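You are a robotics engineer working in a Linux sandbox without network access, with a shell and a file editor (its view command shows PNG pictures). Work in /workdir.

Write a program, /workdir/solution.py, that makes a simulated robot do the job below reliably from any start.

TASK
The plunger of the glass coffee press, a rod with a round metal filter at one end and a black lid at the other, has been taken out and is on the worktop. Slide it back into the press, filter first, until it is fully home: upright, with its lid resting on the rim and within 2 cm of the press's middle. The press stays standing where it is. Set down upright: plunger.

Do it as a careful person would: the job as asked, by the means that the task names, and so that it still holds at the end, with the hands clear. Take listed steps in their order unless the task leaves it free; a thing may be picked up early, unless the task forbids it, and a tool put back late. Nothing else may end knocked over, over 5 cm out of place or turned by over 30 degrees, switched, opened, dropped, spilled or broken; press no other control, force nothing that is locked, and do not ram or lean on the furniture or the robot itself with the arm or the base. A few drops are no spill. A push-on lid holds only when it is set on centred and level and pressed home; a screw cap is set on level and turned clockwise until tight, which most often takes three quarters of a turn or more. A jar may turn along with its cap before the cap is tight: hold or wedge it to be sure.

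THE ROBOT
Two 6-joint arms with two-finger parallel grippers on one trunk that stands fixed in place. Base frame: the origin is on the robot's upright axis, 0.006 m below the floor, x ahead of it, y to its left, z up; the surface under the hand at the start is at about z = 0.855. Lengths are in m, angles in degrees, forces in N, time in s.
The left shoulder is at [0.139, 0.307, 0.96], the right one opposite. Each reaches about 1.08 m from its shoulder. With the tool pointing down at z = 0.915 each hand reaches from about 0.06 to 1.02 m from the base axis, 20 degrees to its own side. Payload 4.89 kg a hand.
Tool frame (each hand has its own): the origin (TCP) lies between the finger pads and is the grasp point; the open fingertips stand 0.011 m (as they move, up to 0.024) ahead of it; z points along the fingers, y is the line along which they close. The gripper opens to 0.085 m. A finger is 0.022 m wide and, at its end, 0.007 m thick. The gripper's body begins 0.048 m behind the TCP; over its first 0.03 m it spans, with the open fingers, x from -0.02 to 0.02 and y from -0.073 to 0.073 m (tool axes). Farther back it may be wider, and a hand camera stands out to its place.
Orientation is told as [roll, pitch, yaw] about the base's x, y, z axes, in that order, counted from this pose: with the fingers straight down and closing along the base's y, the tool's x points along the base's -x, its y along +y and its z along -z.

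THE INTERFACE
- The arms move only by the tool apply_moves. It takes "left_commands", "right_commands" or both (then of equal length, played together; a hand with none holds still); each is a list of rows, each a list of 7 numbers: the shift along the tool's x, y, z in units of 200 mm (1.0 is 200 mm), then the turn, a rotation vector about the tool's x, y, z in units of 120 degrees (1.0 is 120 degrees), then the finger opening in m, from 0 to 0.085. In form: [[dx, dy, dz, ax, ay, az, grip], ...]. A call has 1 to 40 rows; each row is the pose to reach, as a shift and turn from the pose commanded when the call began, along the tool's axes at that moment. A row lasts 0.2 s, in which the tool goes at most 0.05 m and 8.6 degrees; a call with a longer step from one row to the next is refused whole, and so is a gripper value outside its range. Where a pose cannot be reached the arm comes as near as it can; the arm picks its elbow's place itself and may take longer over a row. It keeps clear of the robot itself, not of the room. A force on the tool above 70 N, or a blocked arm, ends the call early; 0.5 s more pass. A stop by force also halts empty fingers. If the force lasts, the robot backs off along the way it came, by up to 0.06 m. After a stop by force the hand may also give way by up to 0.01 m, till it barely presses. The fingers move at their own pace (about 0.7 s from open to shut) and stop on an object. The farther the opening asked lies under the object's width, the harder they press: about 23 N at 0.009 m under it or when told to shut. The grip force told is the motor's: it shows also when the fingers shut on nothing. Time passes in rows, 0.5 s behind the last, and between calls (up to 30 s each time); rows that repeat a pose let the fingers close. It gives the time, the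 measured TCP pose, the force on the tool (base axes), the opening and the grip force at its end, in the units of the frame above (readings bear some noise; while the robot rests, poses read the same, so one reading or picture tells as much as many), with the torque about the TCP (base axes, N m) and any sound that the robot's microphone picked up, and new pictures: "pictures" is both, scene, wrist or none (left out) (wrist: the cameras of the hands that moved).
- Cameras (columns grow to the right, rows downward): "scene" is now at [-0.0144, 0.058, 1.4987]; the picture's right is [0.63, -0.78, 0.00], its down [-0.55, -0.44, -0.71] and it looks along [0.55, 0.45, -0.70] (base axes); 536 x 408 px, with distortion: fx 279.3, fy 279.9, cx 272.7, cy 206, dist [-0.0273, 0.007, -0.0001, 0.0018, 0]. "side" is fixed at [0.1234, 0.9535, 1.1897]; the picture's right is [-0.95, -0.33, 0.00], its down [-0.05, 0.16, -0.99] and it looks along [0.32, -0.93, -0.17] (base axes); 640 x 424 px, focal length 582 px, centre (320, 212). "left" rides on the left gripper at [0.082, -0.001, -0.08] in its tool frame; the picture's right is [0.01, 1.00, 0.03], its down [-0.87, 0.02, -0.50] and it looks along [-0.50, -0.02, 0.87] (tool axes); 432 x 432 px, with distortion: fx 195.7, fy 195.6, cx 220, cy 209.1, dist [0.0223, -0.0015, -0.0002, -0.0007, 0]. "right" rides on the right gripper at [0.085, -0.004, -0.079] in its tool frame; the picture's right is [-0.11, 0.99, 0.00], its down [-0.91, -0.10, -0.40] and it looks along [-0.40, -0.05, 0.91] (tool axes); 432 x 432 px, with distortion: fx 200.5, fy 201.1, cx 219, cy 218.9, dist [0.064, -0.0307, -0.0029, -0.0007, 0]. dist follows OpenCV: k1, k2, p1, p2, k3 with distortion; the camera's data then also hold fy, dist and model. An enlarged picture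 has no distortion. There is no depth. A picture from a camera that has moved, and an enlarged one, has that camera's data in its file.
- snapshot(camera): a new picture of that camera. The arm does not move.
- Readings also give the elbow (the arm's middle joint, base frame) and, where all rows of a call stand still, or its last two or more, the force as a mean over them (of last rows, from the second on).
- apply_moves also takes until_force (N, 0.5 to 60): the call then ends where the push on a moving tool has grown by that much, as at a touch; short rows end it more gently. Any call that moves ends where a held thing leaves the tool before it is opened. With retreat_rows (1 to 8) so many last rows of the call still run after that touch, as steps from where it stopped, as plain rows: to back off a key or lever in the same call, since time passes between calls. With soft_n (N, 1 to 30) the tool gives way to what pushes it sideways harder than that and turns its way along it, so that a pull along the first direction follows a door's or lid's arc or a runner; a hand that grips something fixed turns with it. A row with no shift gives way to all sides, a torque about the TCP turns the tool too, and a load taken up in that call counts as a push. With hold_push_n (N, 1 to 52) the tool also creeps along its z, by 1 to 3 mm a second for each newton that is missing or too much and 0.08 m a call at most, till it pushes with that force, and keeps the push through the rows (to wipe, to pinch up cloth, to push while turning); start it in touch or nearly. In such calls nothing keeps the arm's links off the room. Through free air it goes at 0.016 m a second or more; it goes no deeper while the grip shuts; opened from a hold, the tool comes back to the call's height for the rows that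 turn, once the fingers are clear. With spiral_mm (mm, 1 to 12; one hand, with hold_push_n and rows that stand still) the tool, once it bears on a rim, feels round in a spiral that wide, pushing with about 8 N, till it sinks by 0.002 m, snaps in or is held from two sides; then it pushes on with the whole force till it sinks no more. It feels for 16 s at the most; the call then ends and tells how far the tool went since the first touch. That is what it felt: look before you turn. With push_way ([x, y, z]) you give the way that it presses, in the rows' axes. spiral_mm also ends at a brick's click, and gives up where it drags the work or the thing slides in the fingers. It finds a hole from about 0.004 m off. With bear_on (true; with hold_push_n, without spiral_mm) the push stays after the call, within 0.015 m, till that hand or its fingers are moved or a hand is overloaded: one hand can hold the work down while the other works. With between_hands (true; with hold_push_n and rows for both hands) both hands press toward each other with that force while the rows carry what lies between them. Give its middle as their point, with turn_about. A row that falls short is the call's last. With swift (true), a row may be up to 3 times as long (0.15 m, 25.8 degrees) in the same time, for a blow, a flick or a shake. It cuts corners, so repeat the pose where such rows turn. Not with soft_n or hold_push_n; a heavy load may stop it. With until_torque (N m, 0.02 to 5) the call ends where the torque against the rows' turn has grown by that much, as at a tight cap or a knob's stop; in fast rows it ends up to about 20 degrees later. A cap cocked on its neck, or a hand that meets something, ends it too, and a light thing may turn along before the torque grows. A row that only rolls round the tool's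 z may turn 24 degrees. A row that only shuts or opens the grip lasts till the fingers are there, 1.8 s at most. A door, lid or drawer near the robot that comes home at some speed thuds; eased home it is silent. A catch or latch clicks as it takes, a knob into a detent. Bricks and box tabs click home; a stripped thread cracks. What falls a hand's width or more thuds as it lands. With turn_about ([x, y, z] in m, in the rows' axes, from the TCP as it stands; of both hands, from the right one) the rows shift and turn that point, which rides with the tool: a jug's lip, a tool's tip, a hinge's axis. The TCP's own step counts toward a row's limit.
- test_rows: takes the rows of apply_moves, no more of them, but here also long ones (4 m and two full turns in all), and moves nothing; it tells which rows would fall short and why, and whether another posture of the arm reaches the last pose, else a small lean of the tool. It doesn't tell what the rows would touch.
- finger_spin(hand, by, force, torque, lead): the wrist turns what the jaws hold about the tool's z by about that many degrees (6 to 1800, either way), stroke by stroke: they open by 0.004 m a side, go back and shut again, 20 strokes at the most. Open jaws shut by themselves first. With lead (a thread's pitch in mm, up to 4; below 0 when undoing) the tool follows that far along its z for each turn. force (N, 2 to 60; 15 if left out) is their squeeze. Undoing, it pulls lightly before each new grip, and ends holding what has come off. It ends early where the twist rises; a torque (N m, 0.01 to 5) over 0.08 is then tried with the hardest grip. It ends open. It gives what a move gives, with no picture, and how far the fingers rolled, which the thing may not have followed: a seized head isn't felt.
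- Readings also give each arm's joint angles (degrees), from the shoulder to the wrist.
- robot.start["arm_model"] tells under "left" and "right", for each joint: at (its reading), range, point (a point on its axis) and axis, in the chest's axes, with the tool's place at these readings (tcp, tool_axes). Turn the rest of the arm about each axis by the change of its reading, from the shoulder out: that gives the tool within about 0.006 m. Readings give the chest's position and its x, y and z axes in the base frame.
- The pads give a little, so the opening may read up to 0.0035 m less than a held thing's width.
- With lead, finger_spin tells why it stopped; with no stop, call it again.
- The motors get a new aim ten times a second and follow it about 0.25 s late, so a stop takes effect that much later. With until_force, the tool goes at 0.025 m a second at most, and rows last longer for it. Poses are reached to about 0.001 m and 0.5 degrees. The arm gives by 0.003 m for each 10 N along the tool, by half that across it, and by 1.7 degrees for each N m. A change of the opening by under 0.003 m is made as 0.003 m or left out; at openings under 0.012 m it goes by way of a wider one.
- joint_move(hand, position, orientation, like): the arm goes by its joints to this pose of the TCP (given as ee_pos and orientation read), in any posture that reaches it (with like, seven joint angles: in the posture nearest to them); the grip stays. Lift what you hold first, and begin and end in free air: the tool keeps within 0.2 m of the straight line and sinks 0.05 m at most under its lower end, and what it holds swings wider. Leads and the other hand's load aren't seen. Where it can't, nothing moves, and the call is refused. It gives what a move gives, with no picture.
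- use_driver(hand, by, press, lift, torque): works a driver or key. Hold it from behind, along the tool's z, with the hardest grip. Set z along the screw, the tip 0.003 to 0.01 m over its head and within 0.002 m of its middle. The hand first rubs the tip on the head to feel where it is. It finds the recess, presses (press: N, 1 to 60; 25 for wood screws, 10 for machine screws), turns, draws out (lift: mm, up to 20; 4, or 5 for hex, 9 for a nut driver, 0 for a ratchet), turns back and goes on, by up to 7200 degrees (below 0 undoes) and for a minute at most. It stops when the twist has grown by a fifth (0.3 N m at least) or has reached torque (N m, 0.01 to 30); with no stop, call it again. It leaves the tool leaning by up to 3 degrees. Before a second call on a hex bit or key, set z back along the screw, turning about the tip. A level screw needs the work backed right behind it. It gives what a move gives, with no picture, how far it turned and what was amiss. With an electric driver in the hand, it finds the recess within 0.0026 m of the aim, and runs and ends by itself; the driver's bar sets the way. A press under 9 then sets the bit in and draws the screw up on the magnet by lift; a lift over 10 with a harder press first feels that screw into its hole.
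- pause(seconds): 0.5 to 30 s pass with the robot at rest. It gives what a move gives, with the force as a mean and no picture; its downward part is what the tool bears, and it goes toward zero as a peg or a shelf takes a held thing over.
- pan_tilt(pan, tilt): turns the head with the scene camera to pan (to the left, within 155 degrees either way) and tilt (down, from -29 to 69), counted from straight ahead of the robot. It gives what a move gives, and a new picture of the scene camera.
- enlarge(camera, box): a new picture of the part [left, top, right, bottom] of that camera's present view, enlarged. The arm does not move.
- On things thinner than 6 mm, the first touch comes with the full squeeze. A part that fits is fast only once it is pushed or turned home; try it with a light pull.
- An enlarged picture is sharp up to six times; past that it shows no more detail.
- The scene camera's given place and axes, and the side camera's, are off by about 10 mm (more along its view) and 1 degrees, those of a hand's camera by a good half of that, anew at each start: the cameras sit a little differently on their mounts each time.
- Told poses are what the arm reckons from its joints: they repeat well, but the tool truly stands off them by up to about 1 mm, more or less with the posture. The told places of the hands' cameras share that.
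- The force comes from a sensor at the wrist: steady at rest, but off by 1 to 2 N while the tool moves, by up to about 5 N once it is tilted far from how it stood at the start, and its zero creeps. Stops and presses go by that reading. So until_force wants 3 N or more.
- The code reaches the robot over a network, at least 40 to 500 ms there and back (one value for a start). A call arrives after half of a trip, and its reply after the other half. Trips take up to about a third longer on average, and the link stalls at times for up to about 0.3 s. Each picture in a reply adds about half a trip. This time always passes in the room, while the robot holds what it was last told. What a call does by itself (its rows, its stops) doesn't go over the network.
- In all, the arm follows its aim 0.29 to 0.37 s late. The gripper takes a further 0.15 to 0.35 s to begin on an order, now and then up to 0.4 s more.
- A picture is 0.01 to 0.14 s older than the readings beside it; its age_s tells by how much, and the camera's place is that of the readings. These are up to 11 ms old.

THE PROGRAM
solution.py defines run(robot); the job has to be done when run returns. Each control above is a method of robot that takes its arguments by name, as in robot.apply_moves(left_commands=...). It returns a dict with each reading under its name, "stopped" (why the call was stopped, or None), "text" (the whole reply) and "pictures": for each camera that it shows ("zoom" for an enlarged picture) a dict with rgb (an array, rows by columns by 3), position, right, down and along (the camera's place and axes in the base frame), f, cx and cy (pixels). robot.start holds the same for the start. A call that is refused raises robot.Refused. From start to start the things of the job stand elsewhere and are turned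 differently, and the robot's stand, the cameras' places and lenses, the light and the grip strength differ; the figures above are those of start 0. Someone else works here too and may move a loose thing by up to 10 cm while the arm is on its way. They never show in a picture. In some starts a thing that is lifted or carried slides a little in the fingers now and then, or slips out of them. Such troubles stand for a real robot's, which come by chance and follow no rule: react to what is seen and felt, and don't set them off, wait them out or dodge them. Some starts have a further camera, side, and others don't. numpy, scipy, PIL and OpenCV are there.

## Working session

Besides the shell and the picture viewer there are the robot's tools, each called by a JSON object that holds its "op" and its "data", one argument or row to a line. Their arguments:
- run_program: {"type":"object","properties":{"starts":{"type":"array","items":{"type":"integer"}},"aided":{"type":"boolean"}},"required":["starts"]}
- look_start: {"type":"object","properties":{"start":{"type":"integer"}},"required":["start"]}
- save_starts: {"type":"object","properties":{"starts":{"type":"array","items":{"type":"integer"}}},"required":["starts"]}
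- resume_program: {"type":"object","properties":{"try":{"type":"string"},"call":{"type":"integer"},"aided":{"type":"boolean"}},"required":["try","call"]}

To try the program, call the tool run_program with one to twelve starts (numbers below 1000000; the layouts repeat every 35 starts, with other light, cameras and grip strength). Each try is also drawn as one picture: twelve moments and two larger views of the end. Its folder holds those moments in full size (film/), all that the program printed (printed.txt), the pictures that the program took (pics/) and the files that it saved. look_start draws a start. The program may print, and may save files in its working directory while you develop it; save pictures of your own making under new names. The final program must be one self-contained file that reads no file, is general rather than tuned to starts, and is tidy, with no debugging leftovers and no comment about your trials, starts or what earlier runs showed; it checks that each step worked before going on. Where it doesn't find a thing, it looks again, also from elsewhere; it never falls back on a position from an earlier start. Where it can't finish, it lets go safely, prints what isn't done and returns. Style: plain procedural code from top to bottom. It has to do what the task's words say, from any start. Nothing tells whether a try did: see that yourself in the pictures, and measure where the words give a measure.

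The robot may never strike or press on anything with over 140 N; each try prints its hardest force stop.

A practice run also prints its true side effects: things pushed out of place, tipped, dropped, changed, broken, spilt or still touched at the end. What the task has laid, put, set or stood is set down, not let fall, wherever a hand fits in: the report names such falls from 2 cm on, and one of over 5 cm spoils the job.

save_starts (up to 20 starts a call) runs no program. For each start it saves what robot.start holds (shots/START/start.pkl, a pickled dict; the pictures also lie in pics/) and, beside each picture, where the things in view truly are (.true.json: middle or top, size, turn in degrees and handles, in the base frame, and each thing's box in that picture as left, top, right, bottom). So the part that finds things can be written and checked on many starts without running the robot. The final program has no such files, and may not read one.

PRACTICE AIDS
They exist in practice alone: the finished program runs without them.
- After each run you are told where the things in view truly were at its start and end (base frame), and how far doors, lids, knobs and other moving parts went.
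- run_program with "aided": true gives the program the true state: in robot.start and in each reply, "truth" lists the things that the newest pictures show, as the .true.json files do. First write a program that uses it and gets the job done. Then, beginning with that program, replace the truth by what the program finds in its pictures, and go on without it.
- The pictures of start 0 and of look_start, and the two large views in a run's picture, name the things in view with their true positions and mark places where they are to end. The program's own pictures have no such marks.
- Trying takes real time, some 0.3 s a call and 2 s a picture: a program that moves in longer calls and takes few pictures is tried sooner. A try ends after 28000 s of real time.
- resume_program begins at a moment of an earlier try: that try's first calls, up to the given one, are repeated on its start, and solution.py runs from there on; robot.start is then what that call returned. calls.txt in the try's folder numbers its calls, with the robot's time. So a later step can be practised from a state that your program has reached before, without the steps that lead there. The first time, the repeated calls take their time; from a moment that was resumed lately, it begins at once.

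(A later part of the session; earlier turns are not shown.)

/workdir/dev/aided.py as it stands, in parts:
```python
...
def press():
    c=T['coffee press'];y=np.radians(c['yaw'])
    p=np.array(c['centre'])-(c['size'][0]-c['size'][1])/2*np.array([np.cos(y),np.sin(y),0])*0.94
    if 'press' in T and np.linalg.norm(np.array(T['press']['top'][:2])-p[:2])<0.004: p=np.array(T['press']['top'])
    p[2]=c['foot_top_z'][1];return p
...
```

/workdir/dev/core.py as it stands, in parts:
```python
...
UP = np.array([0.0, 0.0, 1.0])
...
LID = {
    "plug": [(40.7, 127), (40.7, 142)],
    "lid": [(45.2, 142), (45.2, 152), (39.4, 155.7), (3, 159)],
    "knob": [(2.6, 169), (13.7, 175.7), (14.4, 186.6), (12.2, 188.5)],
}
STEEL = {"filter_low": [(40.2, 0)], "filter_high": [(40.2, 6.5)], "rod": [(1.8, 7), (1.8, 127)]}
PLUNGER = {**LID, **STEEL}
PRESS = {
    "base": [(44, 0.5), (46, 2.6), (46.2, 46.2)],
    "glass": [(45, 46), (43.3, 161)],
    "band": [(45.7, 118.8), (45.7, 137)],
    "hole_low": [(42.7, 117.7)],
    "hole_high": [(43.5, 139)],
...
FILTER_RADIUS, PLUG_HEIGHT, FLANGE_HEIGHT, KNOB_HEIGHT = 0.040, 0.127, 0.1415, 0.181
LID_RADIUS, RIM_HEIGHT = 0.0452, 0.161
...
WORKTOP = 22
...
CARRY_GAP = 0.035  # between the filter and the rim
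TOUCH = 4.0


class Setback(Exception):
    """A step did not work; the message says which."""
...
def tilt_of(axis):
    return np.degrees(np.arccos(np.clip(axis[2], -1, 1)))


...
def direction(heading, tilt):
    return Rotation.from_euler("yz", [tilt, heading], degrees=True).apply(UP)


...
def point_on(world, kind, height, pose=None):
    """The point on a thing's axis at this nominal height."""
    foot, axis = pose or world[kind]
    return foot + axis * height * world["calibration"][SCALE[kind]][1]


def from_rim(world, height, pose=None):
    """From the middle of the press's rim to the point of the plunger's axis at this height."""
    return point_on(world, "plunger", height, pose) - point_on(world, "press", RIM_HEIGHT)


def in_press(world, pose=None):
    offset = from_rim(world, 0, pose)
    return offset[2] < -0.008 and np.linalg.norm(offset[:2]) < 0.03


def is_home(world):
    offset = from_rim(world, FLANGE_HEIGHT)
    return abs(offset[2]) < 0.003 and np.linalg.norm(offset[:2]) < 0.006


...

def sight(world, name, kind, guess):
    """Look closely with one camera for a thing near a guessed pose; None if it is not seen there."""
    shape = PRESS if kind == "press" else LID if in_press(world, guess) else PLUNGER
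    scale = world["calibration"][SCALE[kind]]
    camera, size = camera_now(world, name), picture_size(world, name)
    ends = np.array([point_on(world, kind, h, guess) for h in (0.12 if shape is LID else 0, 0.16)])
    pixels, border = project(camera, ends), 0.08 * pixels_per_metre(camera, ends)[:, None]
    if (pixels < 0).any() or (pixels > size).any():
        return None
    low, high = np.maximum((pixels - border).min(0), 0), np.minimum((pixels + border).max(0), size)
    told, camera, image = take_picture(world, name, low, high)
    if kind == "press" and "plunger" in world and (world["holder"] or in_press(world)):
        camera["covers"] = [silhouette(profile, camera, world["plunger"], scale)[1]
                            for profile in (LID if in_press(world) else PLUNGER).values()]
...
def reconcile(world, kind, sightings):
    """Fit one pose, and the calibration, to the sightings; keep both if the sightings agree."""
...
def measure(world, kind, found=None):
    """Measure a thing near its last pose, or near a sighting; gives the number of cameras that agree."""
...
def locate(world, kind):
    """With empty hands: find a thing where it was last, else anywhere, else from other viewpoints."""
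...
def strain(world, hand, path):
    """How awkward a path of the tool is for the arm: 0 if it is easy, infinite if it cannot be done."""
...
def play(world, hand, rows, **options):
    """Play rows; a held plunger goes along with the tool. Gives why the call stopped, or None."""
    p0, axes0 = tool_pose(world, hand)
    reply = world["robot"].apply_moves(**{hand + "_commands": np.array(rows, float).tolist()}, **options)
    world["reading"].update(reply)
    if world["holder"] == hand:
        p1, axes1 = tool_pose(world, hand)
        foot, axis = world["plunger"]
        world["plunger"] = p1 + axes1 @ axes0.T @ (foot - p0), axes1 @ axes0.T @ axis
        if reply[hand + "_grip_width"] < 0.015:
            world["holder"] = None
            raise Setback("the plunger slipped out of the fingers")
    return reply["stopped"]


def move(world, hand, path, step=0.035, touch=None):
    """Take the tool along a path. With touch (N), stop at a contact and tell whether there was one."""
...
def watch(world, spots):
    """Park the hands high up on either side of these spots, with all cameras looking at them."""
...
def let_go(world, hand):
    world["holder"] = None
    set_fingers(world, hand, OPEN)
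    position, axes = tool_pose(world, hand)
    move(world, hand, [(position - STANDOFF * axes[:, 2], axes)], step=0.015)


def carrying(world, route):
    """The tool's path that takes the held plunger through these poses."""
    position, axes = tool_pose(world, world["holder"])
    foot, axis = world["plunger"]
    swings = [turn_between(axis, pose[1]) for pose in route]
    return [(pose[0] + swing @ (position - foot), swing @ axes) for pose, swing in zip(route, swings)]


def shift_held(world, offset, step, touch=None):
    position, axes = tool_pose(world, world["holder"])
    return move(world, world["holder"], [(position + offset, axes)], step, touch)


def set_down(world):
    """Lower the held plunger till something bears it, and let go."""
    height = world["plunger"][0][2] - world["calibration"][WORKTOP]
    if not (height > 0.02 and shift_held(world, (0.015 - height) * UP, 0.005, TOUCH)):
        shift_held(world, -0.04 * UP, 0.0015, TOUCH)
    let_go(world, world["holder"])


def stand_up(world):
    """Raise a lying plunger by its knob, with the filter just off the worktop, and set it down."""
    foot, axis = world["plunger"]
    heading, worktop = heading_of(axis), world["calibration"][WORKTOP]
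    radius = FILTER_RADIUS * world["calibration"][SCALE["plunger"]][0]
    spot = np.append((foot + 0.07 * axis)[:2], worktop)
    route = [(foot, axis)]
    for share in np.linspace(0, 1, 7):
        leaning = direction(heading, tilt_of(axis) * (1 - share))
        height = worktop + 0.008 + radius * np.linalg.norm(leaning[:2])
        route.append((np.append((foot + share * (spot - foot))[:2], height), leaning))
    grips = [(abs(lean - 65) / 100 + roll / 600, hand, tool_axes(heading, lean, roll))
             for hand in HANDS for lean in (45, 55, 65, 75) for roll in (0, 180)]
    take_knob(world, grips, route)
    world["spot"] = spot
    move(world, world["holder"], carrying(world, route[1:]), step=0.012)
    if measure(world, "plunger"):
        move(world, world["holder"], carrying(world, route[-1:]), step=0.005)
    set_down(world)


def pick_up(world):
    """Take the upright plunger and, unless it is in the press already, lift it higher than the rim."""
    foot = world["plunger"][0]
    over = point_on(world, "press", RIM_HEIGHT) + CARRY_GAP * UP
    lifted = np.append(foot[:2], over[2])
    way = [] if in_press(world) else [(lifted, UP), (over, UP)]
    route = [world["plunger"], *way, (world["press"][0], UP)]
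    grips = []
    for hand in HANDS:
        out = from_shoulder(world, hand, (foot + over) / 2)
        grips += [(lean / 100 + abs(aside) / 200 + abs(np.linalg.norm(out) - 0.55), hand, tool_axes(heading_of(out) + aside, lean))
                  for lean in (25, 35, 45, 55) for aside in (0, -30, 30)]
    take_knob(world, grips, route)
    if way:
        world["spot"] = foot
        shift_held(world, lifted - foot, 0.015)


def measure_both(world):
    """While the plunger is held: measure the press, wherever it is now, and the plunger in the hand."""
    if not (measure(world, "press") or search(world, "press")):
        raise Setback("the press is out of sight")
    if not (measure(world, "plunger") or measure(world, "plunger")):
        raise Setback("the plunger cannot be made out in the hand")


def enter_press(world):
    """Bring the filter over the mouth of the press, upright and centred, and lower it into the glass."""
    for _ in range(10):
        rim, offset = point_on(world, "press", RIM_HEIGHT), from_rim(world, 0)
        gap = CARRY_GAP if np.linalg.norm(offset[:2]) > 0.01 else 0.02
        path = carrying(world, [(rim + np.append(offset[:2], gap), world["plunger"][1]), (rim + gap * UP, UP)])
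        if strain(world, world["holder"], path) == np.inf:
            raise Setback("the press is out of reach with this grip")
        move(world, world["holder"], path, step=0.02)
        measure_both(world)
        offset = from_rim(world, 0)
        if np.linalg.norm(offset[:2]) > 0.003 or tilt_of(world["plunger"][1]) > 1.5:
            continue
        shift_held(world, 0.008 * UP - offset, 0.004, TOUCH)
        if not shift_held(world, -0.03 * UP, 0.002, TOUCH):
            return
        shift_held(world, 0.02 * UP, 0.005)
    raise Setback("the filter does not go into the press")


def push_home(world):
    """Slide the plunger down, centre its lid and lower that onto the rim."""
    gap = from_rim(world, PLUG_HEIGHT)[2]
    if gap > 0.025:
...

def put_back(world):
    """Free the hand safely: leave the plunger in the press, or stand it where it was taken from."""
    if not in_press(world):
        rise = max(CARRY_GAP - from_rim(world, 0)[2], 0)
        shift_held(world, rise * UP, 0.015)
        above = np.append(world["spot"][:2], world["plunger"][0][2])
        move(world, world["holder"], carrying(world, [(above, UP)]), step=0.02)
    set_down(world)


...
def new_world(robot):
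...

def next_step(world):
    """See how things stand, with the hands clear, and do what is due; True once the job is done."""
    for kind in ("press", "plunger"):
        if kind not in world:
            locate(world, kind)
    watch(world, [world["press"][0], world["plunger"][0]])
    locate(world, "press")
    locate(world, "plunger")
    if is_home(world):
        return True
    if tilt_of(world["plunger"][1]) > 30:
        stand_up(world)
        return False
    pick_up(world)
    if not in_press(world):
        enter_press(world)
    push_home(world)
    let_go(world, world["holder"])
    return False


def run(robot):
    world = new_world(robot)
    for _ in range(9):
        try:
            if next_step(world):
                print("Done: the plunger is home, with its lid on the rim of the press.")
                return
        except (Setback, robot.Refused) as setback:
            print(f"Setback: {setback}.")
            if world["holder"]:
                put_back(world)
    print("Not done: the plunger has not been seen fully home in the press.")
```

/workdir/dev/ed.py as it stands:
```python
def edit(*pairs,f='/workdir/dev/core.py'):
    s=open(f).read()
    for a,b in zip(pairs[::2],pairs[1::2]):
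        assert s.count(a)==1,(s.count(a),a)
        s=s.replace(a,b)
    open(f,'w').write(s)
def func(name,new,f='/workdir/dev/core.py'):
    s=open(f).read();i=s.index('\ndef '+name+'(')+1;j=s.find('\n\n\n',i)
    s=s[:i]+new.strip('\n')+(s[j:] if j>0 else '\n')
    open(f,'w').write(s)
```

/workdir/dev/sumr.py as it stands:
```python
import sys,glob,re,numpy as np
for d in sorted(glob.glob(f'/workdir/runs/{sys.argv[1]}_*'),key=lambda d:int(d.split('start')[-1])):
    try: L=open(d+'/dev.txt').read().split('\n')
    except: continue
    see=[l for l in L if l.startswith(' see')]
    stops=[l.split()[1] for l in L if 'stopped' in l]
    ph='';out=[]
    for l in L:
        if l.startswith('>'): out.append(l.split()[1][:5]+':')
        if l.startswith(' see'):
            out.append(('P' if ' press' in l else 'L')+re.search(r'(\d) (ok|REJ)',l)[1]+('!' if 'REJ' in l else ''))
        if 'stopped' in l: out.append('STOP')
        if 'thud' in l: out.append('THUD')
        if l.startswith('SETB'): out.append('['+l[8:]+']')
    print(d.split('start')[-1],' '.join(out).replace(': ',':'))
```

```bash
cd /workdir/dev && python sumr.py 009; cat ../runs/009_start13/dev.txt | cut -c1-210 | tail -32
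```

```text
12 searc:P1 searc:L2 watch:P3 L3 pick_:L3 L3 enter:P3 L3 push_:P3 L3 STOP P3 L2 let_g:watch:P3 L3
13 searc:P2 searc:L3 watch:P3 L3 pick_:L3 L3 enter:P3 L3 P3 L3 push_:P3 L3 STOP P3 L3! L2 let_g:watch:P3 L3! L2! L2! L2
14 searc:P2 searc:L3 watch:P3 L3 pick_:L3 L3 enter:P3 L3 push_:P3 L3 STOP P3 L3! L2! L2 let_g:watch:P3 L3! L2
15 searc:P2 searc:L3 watch:P3 L3 pick_:L3 L3 enter:P2 L3 P3 L3 push_:P3 L3 STOP P3! P2! P2 L3 let_g:watch:P3 L3
16 searc:P1 searc:L1 watch:P3 L3 pick_:L3 L3 enter:P3 L3 P3 L3 push_:P3 L3 STOP P3 L3 let_g:watch:P3 L3! L2! L2! L2
17 searc:P2 searc:L2 watch:P3 L2 pick_:L3 L3 enter:P3 L3 push_:P3 L3 STOP P3 L3! L2 let_g:watch:P3 L3
54 searc:P3 searc:L2 watch:P3 L3 stand:L2 L2 L1 set_d:STOP let_g:watch:P3 L3 pick_:L3 L3 enter:P3 L3 push_:P3 L3 STOP P3 L3 let_g:watch:P3 L3
800049 searc:P2 searc:L2 watch:P3 L3 stand:L3 L3 L2 set_d:STOP let_g:watch:P3 L3 pick_:L3 L3 enter:P3 L3 push_:P3 L3 STOP P3 L3 let_g:watch:P3 L3
   mv 30.6 left 2 [0.5567, 0.164, 1.0275] [0.1, -24.9, -45.7] F [1.4, 0.3, 3.1] w 0.0284 80.6  
   mv 34.1 left 14 [0.5561, 0.1641, 1.2224] [0.3, -24.9, -45.8] F [1.7, 1.0, -2.7] w 0.0287 80.5  
> enter_press
   mv 38.6 left 19 [0.3028, -0.067, 1.2231] [-0.3, -25.0, -45.4] F [1.8, 1.1, -2.0] w 0.0287 80.4  
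 see 22 press s:0.68 l:0.70 r:0.67 3 ok at [ 0.3027 -0.0683  0.8432] tilt 0.0 ERR foot [ 0.5  0.9 -2.8] top [ 0.5  0.9 -2.8] [1.006 0.99  1.005 0.997 0.843]
 see 25 plunger s:0.82 l:0.76 r:0.86 3 ok at [ 0.2988 -0.0795  1.025 ] tilt 4.2 ERR foot [ 1.   2.2 -1.9] top [-0.8 -0.1 -1.6] [1.006 0.99  1.006 0.997 0.843]
   mv 41.3 left 2 [0.3018, -0.0694, 1.2375] [3.7, -23.2, -47.1] F [1.1, 1.1, -2.6] w 0.0287 81.1  
 see 28 press s:0.73 l:0.71 r:0.77 3 ok at [ 0.3025 -0.0681  0.8431] tilt 0.0 ERR foot [ 0.3  1.  -2.9] top [ 0.3  1.  -2.9] [1.006 0.99  1.006 0.997 0.843]
 see 31 plunger s:0.80 l:0.82 r:0.82 3 ok at [ 0.3029 -0.0689  1.0395] tilt 0.2 ERR foot [-0.1  0.1 -2. ] top [-0.1  0.7 -2. ] [1.006 0.99  1.006 0.997 0.843]
   mv 45.0 left 7 [0.3019, -0.0689, 1.2095] [3.6, -23.2, -47.0] F [0.8, 0.8, -1.3] w 0.0287 80.6  
   mv 48.9 left 16 [0.3019, -0.0689, 1.179] [3.6, -23.2, -47.0] F [1.0, 1.3, -1.3] w 0.0287 80.7  
> push_home
   mv 53.0 left 17 [0.3021, -0.0677, 1.0959] [3.6, -23.2, -47.0] F [1.3, 1.1, -0.8] w 0.0287 81.3  
 see 34 press s:0.75 l:0.75 r:0.75 3 ok at [ 0.3025 -0.0682  0.8432] tilt 0.0 ERR foot [ 0.3  0.9 -2.8] top [ 0.3  0.9 -2.8] [1.007 0.99  1.006 0.997 0.843]
 see 37 plunger s:0.49 l:0.80 r:0.60 3 ok at [ 0.3026 -0.0666  0.8978] tilt 0.1 ERR foot [-0.4  0.4 -1.7] top [-0.1  0.4 -1.7] [1.006 0.989 1.006 0.997 0.843]
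   mv 55.0 left 1 [0.3012, -0.0698, 1.0962] [3.6, -23.2, -47.0] F [1.0, 1.3, -1.8] w 0.0287 80.6  
   mv 60.8 left 29 [0.3016, -0.0695, 1.0624] [3.9, -23.1, -47.1] F [1.0, 0.2, 0.0] w 0.0287 80.6 stopped in row 26 (left hand): the force on the tool changed by as much as was a 
 see 40 press s:0.84 l:0.80 r:0.82 3 ok at [ 0.3025 -0.0682  0.8433] tilt 0.0 ERR foot [ 0.3  0.9 -2.7] top [ 0.3  0.9 -2.7] [1.006 0.989 1.006 0.997 0.843]
 see 43 plunger s:0.48 l:0.55 r:0.60 3 REJECT  [1.006 0.989 1.006 0.997 0.843]
 see 43 plunger  2 ok at [ 0.3021 -0.0668  0.8639] tilt 0.9 ERR foot [-0.9  2.2 -1.6] top [ 0.2 -0.6 -1.6] [1.006 0.989 1.006 0.997 0.843]
> let_go left
   mv 63.7 left 2 [0.3016, -0.0694, 1.0624] [3.9, -23.1, -47.1] F [1.1, 0.9, -0.1] w 0.0624 0.1  
   mv 65.6 left 6 [0.2756, -0.0507, 1.1354] [3.9, -23.1, -47.1] F [1.3, 0.7, -0.8] w 0.0624 0.1  
> watch
   mv 70.3 left 20 [0.3799, 0.1936, 1.3135] [0.0, -30.1, -106.4] F [1.7, -0.3, 0.2] w 0.0624 0.1  
   mv 72.2 right 6 [0.3798, -0.3279, 1.3132] [-0.1, -29.9, 106.5] F [-2.3, -1.1, -1.6] w 0.0852 0.0  
 see 46 press s:0.78 l:0.70 r:0.75 3 ok at [ 0.3027 -0.0689  0.8438] tilt 0.0 ERR foot [ 0.5  0.2 -2.2] top [ 0.5  0.2 -2.2] [1.007 0.99  1.006 0.997 0.844]
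 see 49 plunger s:0.70 l:0.48 r:0.49 3 REJECT  [1.007 0.99  1.006 0.997 0.844]
 see 49 plunger  2 REJECT  [1.007 0.99  1.006 0.997 0.844]
 see 49 plunger  2 REJECT  [1.007 0.99  1.006 0.997 0.844]
 see 49 plunger  2 ok at [ 0.3038 -0.0673  0.8638] tilt 0.5 ERR foot [ 0.8  0.7 -1.7] top [-0.1 -0.4 -1.7] [1.007 0.99  1.006 0.997 0.844]
cpu 8.123409096
```

```bash
cd /workdir/dev && python show.py 009_start13 41 42 43 35 47 48 49 37 009_start16 47 48 49 46
```

```text
Traceback (most recent call last):
  File "/workdir/dev/show.py", line 31, in <module>
    else: ims.append(draw(P[int(a)-1],a))
                          ~^^^^^^^^^^
IndexError: list index out of range
```

View /workdir/pics/a.png

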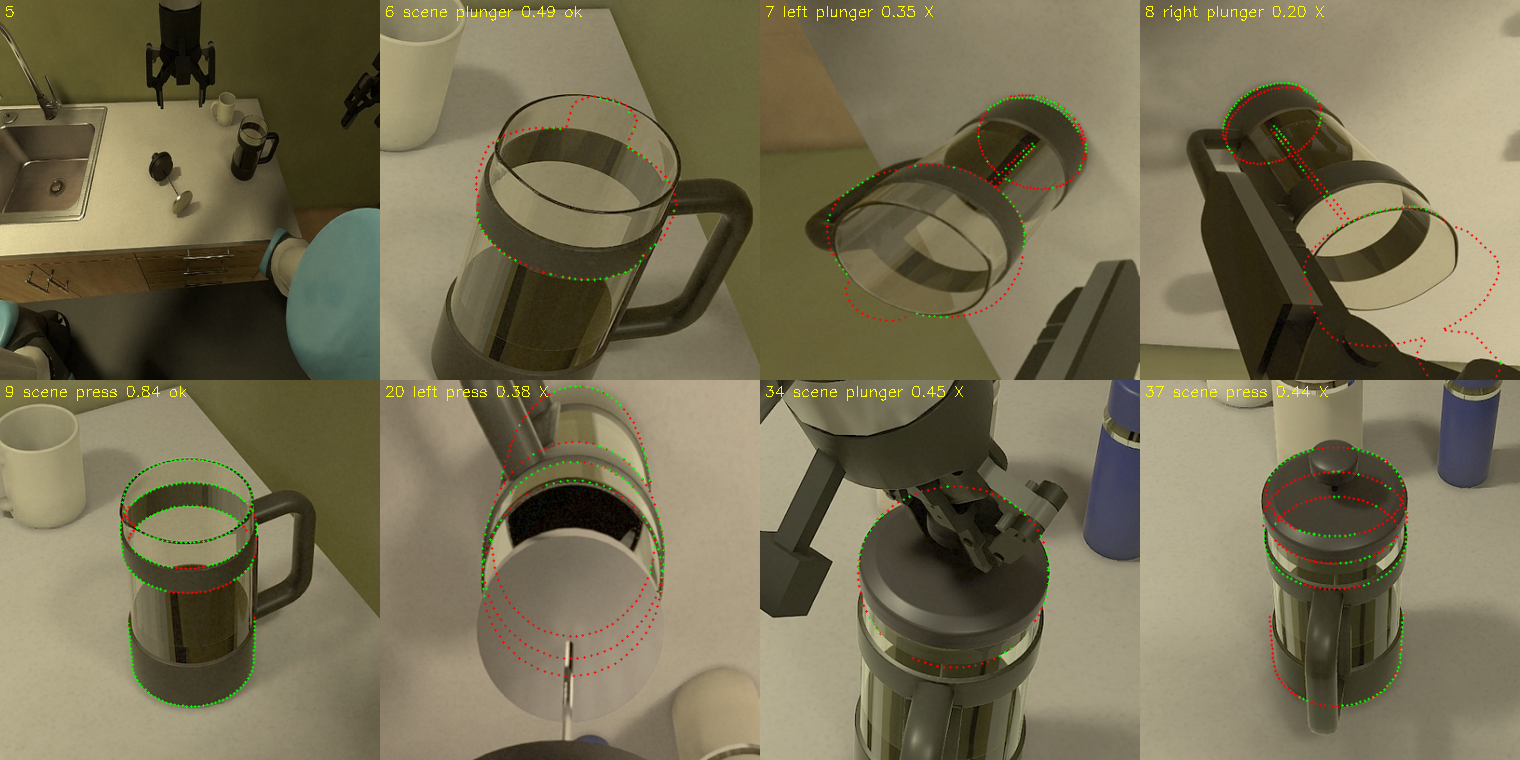

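```bash
cd /workdir/dev && grep -c . ../runs/009_start16/dev.txt; grep see ../runs/009_start16/dev.txt | tail -3 | cut -c1-80; python show.py 009_start13 41 42 43 35 47 48 49 37
```

```text
46
 see 46 plunger  2 REJECT  [1.021 1.004 1.021 1.011 0.864]
 see 46 plunger  2 REJECT  [1.021 1.004 1.021 1.011 0.864]
 see 46 plunger  2 ok at [ 0.4359 -0.0848  0.8853] tilt 0.6 ERR foot [ 2.9  0.2 
```

View /workdir/pics/a.png

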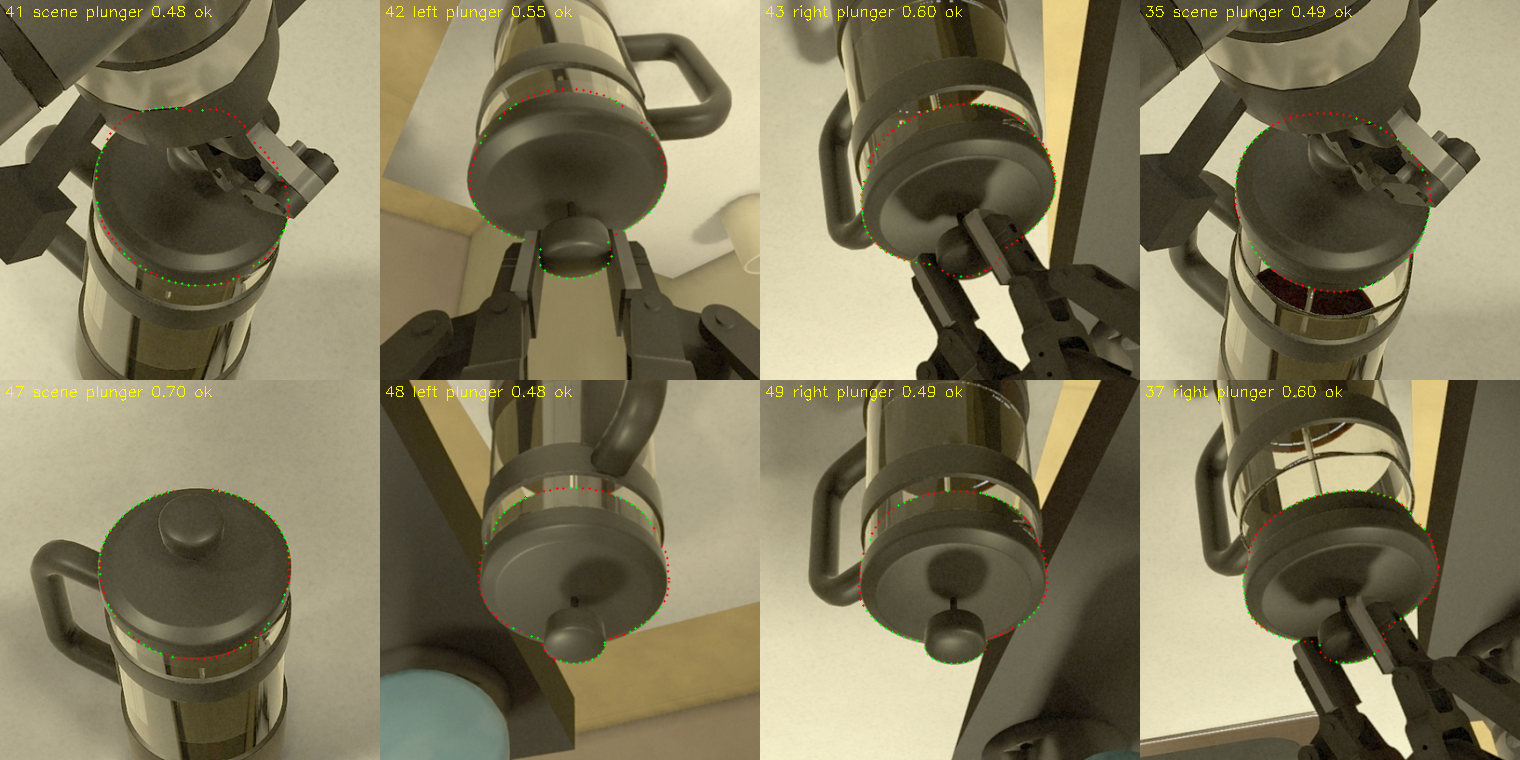

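```bash
cd /workdir/dev && cat > rem.py <<'EOF'
"""replay logged measure groups offline"""
import sys,glob,pickle,numpy as np
from multiprocessing import Pool
sys.path.insert(0,'/workdir/dev')
import core as C
class Fake:
    def __init__(s,p): s.p=p;s.start={'pictures':{'scene':{'rgb':np.zeros((408,536,3))},'left':{'rgb':np.zeros((432,432,3))},'right':{'rgb':np.zeros((432,432,3))}}}
    def enlarge(s,camera,box): return {'pictures':{'zoom':s.p[camera]}}
def groups(d):
    P=pickle.load(open(d+'/pics.pkl','rb'));G=[]
    for i,e in enumerate(P):
        if 'pic' not in e: continue
        e['i']=i+1
        if G and G[-1][-1]['kind']==e['kind'] and np.allclose(G[-1][-1]['guess'][0],e['guess'][0]) and e['name'] not in [x['name'] for x in G[-1]]: G[-1].append(e)
        else: G.append([e])
    return G
def do(d):
    out=[]
    for g in groups(d):
        e=g[0];w=dict(e['world'],robot=Fake({x['name']:x['pic'] for x in g}),reading=e['reading'])
        if len(g)<2 or not eval(sys.argv[2]): continue
        ss=[C.sight(w,x['name'],e['kind'],e['guess']) for x in g]
        txt=' '.join('%s:%s'%(x['name'][0],'%.2f'%s['share'] if s else 'X   ') for x,s in zip(g,ss))
        ss=sorted(filter(None,ss),key=lambda s:-s['share'])
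        ok=ss and C.reconcile(w,e['kind'],ss);t=g[-1]['truth']
        r=''
        if ok:
            if e['kind']=='plunger': r='flange %s tilt %.1f'%((C.from_rim(w,C.FLANGE_HEIGHT)*1000).round(1),C.tilt_of(w['plunger'][1]))
            if t: r+=' err %s'%(((C.point_on(w,e['kind'],0.14)-C.point_on(w,e['kind'],0.14,t))*1000).round(1))
        out.append('%s %d %s %s %s %s'%(d.split('/')[-1],e['i'],'held' if w['holder'] else 'free',txt,'ok' if ok else 'REJECT',r))
    return out
if __name__=='__main__':
    with Pool(6) as p:
        for o in p.map(do,sorted(glob.glob(f'/workdir/runs/{sys.argv[1]}*'))): print('\n'.join(o))
EOF
nproc; OMP_NUM_THREADS=1 python rem.py 009 "e['kind']=='plunger' and C.in_press(w,e['guess'])"
```

```text
2
009_start12 27 held s:0.59 l:0.82 r:0.64 ok flange [ 0.1 -0.7 34.7] tilt 0.4 err [-0.4 -0.8  0.8]
009_start12 33 held s:X    l:0.55 r:0.59 ok flange [ 0.1  0.1 -0.7] tilt 1.0 err [-0.3  0.2 -0.6]
009_start12 39 free s:0.73 l:0.49 r:0.61 ok flange [0.1 0.2 0.2] tilt 0.5 err [-0.3  0.6  1.2]
009_start13 35 held s:0.49 l:0.80 r:0.60 ok flange [ 0.3  1.7 34. ] tilt 0.1 err [-0.1  0.4 -1.7]
009_start13 41 held s:0.48 l:0.55 r:0.60 REJECT 
009_start13 47 free s:0.70 l:0.48 r:0.49 REJECT 
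009_start14 29 held s:0.83 l:0.71 r:0.71 ok flange [ 0.4  0.4 34.6] tilt 0.2 err [0.7 1.3 0.3]
009_start14 35 held s:0.53 l:0.60 r:0.53 REJECT 
009_start14 41 free s:0.55 l:0.59 r:0.55 REJECT 
009_start15 35 held s:0.78 l:0.68 r:0.77 ok flange [ 0.5 -0.1 34.6] tilt 0.6 err [-0.1  0.8  0.3]
009_start15 41 held s:0.51 l:0.56 r:0.71 ok flange [-0.1  0.6 -0.4] tilt 0.9 err [0.3 1.4 0.4]
009_start15 47 free s:0.62 l:0.63 r:0.63 ok flange [ 0.2  0.5 -0.6] tilt 0.6 err [-0.  -0.1  1.3]
009_start16 32 held s:0.73 l:0.73 r:0.73 ok flange [-0.3  0.2 35. ] tilt 0.1 err [ 2.4 -0.1  0.2]
009_start16 38 held s:0.50 l:0.59 r:0.58 ok flange [-0.2 -0.4  0.5] tilt 0.4 err [ 2.8 -0.6 -1.1]
009_start16 44 free s:0.65 l:0.65 r:0.61 REJECT 
009_start17 28 held s:0.68 l:0.78 r:0.81 ok flange [ 0.8  0.4 34.3] tilt 0.6 err [0.9 0.8 1.3]
009_start17 34 held s:0.49 l:0.56 r:0.56 REJECT 
009_start17 40 free s:0.65 l:0.61 r:0.62 ok flange [ 1.1 -0.4 -0.3] tilt 0.1 err [ 1.4 -0.6  1.8]
009_start54 45 held s:0.80 l:0.75 r:0.81 ok flange [ 0.7  0.  35.8] tilt 0.4 err [-0.1 -0.9  0.4]
009_start54 51 held s:0.66 l:0.70 r:0.48 ok flange [-0.1 -0.4 -0.9] tilt 0.7 err [-0.8 -1.4 -0.3]
009_start54 57 free s:0.69 l:0.64 r:0.65 ok flange [-0.4 -0.3 -0.8] tilt 0.5 err [-0.6 -1.5 -0.6]
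009_start800049 46 held s:0.77 l:0.71 r:0.80 ok flange [-0.7 -0.1 34.5] tilt 0.7 err [ 0.1 -0.6  0.7]
009_start800049 52 held s:0.68 l:0.70 r:0.74 ok flange [ 0.1  0.6 -0.7] tilt 1.0 err [-0.   0.1  0.4]
009_start800049 58 free s:0.71 l:0.61 r:0.62 ok flange [-0.1  0.4 -0.6] tilt 0.6 err [-0.1 -0.4  0.5]
```

```bash
cd /workdir/dev && cp core.py core_v1.py && python - <<'EOF'
from ed import *
edit('''LID = {
    "plug": [(40.7, 127), (40.7, 142)],
    "lid": [(45.2, 142), (45.2, 152), (39.4, 155.7), (3, 159)],
    "knob": [(2.6, 169), (13.7, 175.7), (14.4, 186.6), (12.2, 188.5)],
}
''','''LID_TOP = {
    "lid": [(45.2, 142), (45.2, 152), (39.4, 155.7), (3, 159)],
    "knob": [(2.6, 169), (13.7, 175.7), (14.4, 186.6), (12.2, 188.5)],
}
LID = {"plug": [(40.7, 127), (40.7, 142)], **LID_TOP}
''',
'''def sight(world, name, kind, guess):
    """Look closely with one camera for a thing near a guessed pose; None if it is not seen there."""
    shape = PRESS if kind == "press" else LID if in_press(world, guess) else PLUNGER
''','''def clear_parts(world, kind, pose):
    """The parts of a thing that are not behind the glass."""
    if kind == "press":
        return PRESS
    if not in_press(world, pose):
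        return PLUNGER
    return LID if from_rim(world, PLUG_HEIGHT, pose)[2] > -0.005 else LID_TOP


def sight(world, name, kind, guess):
    """Look closely with one camera for a thing near a guessed pose; None if it is not seen there."""
    shape = clear_parts(world, kind, guess)
''',
'(0.12 if shape is LID else 0, 0.16)','(0.12 if shape in (LID, LID_TOP) else 0, 0.16)')
EOF
sed -i 's/Pool(6)/Pool(2)/' rem.py; OMP_NUM_THREADS=1 python rem.py 009 "e['kind']=='plunger' and C.in_press(w,e['guess']) and C.from_rim(w,0.14,e['guess'])[2]<0.01"; python show.py 009_start13 41 42 43 47 48 49  009_start16 44 45 46 009_start14 35 36 37
```

```text
009_start12 33 held s:0.53 l:0.83 r:0.78 ok flange [ 0.1  0.1 -0.1] tilt 0.2 err [-0.3  0.2  0. ]
009_start12 39 free s:0.86 l:0.67 r:0.82 ok flange [-0.   0.1  0.1] tilt 0.2 err [-0.4  0.5  1.1]
009_start13 41 held s:0.49 l:0.83 r:0.68 ok flange [0.2 0.1 0.2] tilt 0.4 err [-0.3  0.9 -1.5]
009_start13 47 free s:0.83 l:0.67 r:0.76 ok flange [ 0.2  0.3 -0. ] tilt 0.1 err [-0.1 -0.7 -1.3]
009_start14 35 held s:0.66 l:0.71 r:0.73 ok flange [0.5 0.3 0.3] tilt 0.4 err [-0.3  1.2  1. ]
009_start14 41 free s:0.78 l:0.96 r:0.85 ok flange [ 0.6  0.6 -0. ] tilt 0.2 err [0.5 1.3 0.8]
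009_start15 41 held s:0.73 l:0.70 r:0.87 ok flange [-0.   0.4  0.2] tilt 0.5 err [0.4 1.3 0.9]
009_start15 47 free s:0.88 l:0.96 r:0.93 ok flange [-0.1  0.5 -0.2] tilt 0.2 err [-0.3 -0.1  1.6]
009_start16 38 held s:0.69 l:0.73 r:0.82 ok flange [ 0.  -0.6  1.1] tilt 0.7 err [ 3.1 -0.7 -0.5]
009_start16 44 free s:0.79 l:0.77 r:0.95 ok flange [ 0.1 -0.6  1.4] tilt 0.5 err [ 3.3 -0.7 -1.1]
009_start17 34 held s:0.69 l:0.79 r:0.80 ok flange [ 0.2 -0.1  0.8] tilt 0.8 err [0.8 0.7 1.6]
009_start17 40 free s:0.77 l:0.95 r:0.93 ok flange [ 0.7 -0.1 -0.3] tilt 0.1 err [ 1.  -0.3  1.9]
009_start54 51 held s:0.75 l:0.67 r:0.82 ok flange [-0.  -0.2 -0.2] tilt 0.1 err [-0.7 -1.2  0.3]
009_start54 57 free s:0.91 l:0.87 r:1.00 ok flange [-0.  -0.3 -0.1] tilt 0.1 err [-0.3 -1.5  0.2]
009_start800049 52 held s:0.76 l:0.62 r:0.79 ok flange [ 0.3  0.4 -0.2] tilt 0.1 err [ 0.1 -0.1  1. ]
009_start800049 58 free s:0.91 l:0.86 r:0.99 ok flange [ 0.2  0.3 -0.1] tilt 0.1 err [ 0.2 -0.5  1.1]
```

View /workdir/pics/a.png

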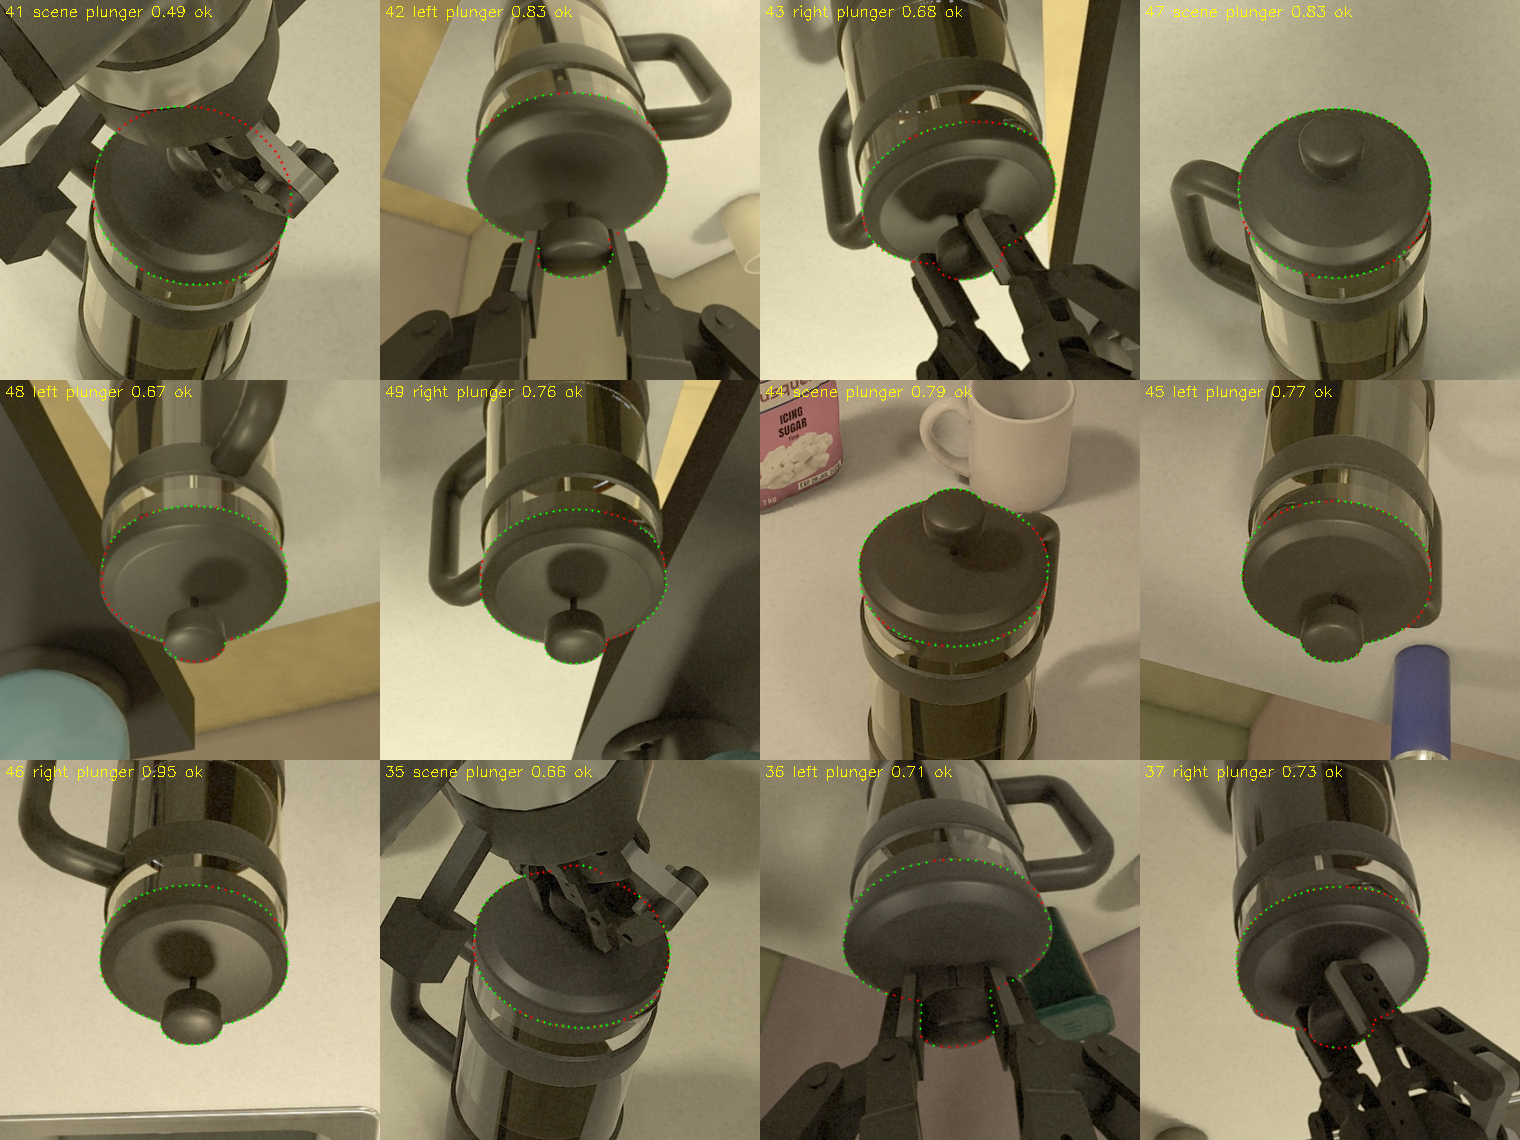

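```bash
cd /workdir/dev && grep -n "see\|>" ../runs/009_start54/dev.txt | cut -c1-190 | head -14; grep -n "see 40" ../runs/009_start15/dev.txt | cut -c1-190; python show.py 009_start15 38 39 40 009_start54 21 22 23 15 16
```

```text
1:> search press
2: see 4 press s:0.86 l:0.76 r:0.75 3 ok at [ 0.476  -0.2796  0.8873] tilt 0.0 ERR foot [-8.8 -4.1  4.3] top [-8.8 -4.1  4.3] [1.039 1.039 1.041 1.038 0.887]
3:> search plunger
4: see 10 plunger s:X s:X s:X s:0.86 l:0.50 r:- 2 ok at [ 0.3442 -0.0286  0.9247] tilt 86.1 ERR foot [-3.  -3.6  2.2] top [-2.7 -4.6  4.5] [1.043 1.021 1.037 1.03  0.89 ]
5:> watch
8: see 13 press s:0.83 l:0.81 r:0.79 3 ok at [ 0.4848 -0.2765  0.8833] tilt 0.0 ERR foot [-0.  -1.   0.3] top [-0.  -1.   0.3] [1.055 1.032 1.049 1.042 0.883]
9: see 16 plunger s:0.87 l:0.79 r:0.94 3 ok at [ 0.3487 -0.0244  0.9225] tilt 86.5 ERR foot [ 1.4  0.5 -0.1] top [1.  1.  1.1] [1.053 1.031 1.05  1.039 0.885]
10:> stand_up
12: see 19 plunger s:0.89 l:X r:0.92 2 ok at [ 0.3485 -0.0245  0.9227] tilt 86.6 ERR foot [1.3 0.5 0.1] top [0.9 1.  1. ] [1.052 1.031 1.05  1.039 0.885]
15: see 21 plunger s:0.93 l:- r:0.89 2 ok at [ 0.3485 -0.0244  0.9227] tilt 86.6 ERR foot [1.2 0.5 0.1] top [0.9 1.1 0.8] [1.052 1.031 1.05  1.039 0.885]
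18: see 23 plunger s:X l:- r:0.74 1 ok at [0.4101 0.0136 0.8934] tilt 0.1 ERR foot [0.1 0.6 0.9] top [-0.2  0.5  0.9] [1.052 1.031 1.049 1.039 0.885]
20:> set_down
22:> let_go left
25:> watch
33: see 40 press s:0.65 l:0.88 r:0.61 3 REJECT  [1.005 0.988 1.004 0.998 0.856]
34: see 40 press  2 REJECT  [1.005 0.988 1.004 0.998 0.856]
35: see 40 press  2 ok at [ 0.3985 -0.1011  0.8562] tilt 0.0 ERR foot [0.  0.2 0.2] top [0.  0.2 0.2] [1.005 0.988 1.004 0.999 0.856]
```

View /workdir/pics/a.png

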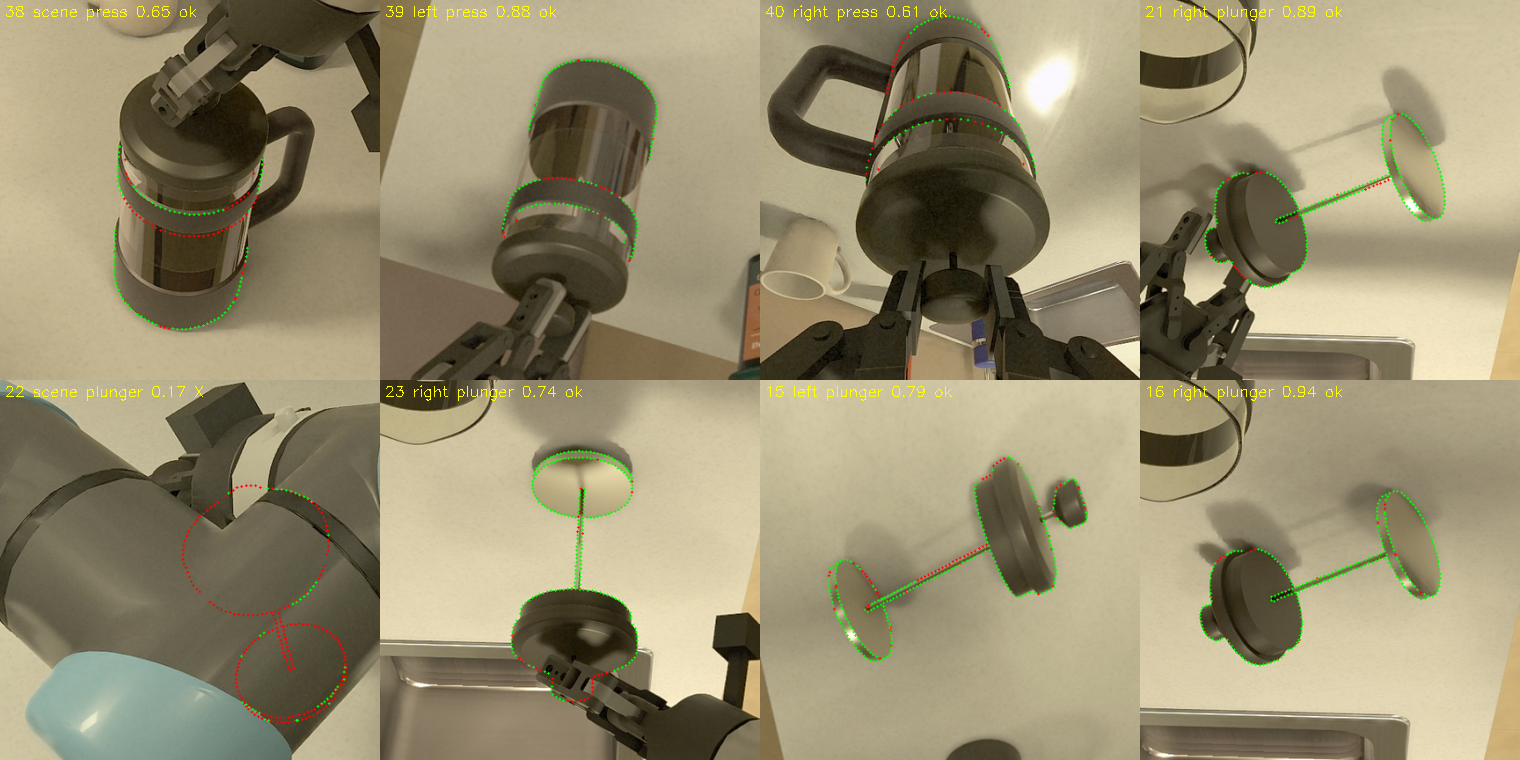

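```bash
cd /workdir/dev && python - <<'EOF'
from ed import *
edit('''def is_home(world):''','''def fallen_pose(world):
    """Where to look first for a plunger that has left the fingers: straight below."""
    offset = from_rim(world, FLANGE_HEIGHT)
    if np.linalg.norm(offset[:2]) < 0.03:
        return world["plunger"][0] - offset, UP
    return np.append(world["plunger"][0][:2], world["calibration"][WORKTOP]), UP


def is_home(world):''',
'''            world["holder"] = None
            raise Setback("the plunger slipped''','''            world["holder"], world["plunger"] = None, fallen_pose(world)
            raise Setback("the plunger slipped''',
'''    move(world, world["holder"], carrying(world, route[1:]), step=0.012)
    if measure(world, "plunger"):
        move(world, world["holder"], carrying(world, route[-1:]), step=0.005)
    set_down(world)
''','''    move(world, world["holder"], carrying(world, route[1:]), step=0.012)
    set_down(world)
''',
'''    if way:
        world["spot"] = foot
        shift_held''','''    if np.linalg.norm(lifted - over) > 2 * LID_RADIUS:
        world["spot"] = foot
    if way:
        shift_held''',
'''TOUCH = 4.0
''','''TOUCH = 4.0
TRIES = 8
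''')
func('set_down','''
def set_down(world):
    """Straighten the held plunger, lower it till something bears it, and let go."""
    if measure(world, "plunger") and not in_press(world):
        move(world, world["holder"], carrying(world, [(world["plunger"][0], UP)]), step=0.005)
    height = world["plunger"][0][2] - world["calibration"][WORKTOP]
    if not (height > 0.035 and shift_held(world, (0.03 - height) * UP, 0.005, TOUCH)):
        if not shift_held(world, -0.05 * UP, 0.0015, TOUCH):
            raise Setback("nothing bears the plunger")
    let_go(world, world["holder"])
''')
func('enter_press','''
def enter_press(world):
    """Bring the filter over the mouth of the press, upright and centred, and lower it into the glass."""
    misses = 0
    for _ in range(12):
        rim, offset = point_on(world, "press", RIM_HEIGHT), from_rim(world, 0)
        gap = CARRY_GAP if np.linalg.norm(offset[:2]) > 0.01 else 0.02
        path = carrying(world, [(rim + np.append(offset[:2], gap), world["plunger"][1]), (rim + gap * UP, UP)])
        if strain(world, world["holder"], path) == np.inf:
            raise Setback("the press is out of reach with this grip")
        move(world, world["holder"], path, step=0.02)
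        measure_both(world)
        offset = from_rim(world, 0)
        if np.linalg.norm(offset[:2]) > 0.003 or tilt_of(world["plunger"][1]) > 1.5:
            continue
        aside = 0.002 * direction(120 * misses, 90) if misses > 1 else 0
        shift_held(world, 0.008 * UP - offset + aside, 0.004, TOUCH)
        caught = shift_held(world, -0.025 * UP, 0.002, TOUCH)
        if not caught and measure(world, "plunger") and in_press(world) and tilt_of(world["plunger"][1]) < 4:
            return
        misses += 1
    raise Setback("the filter does not go into the press")
''')
func('put_back','''
def put_back(world):
    """Free the hand safely: leave the plunger in the press, or stand it where it was taken from."""
    if not in_press(world) and "spot" in world:
        shift_held(world, max(CARRY_GAP - from_rim(world, 0)[2], 0) * UP, 0.015)
        above = np.append(world.pop("spot")[:2], world["plunger"][0][2])
        move(world, world["holder"], carrying(world, [(above, UP)]), step=0.02)
    set_down(world)
''')
func('next_step','''
def survey(world):
    """Get the hands free and clear, and see where both things are."""
    if world["holder"]:
        put_back(world)
    for kind in ("press", "plunger"):
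        if kind not in world:
            locate(world, kind)
    watch(world, [world["press"][0], world["plunger"][0]])
    locate(world, "press")
    locate(world, "plunger")


def insert(world):
    pick_up(world)
    if not in_press(world):
        enter_press(world)
    push_home(world)
    let_go(world, world["holder"])
''')
func('run','''
def run(robot):
    world = new_world(robot)
    for attempt in range(TRIES + 2):  # the last rounds only clear up and check
        try:
            survey(world)
            if is_home(world):
                print("Done: the plunger is home, with its lid on the rim of the press.")
                return
            if attempt >= TRIES:
                break
            if tilt_of(world["plunger"][1]) > 30:
                stand_up(world)
            else:
                insert(world)
        except (Setback, robot.Refused) as setback:
            print(f"Setback: {setback}.")
    print("Not done: the plunger has not been seen fully home in the press.")
''')
EOF
cat core.py wrap.py > ../solution.py; python -c "import core"
```

```text
(no output)
```

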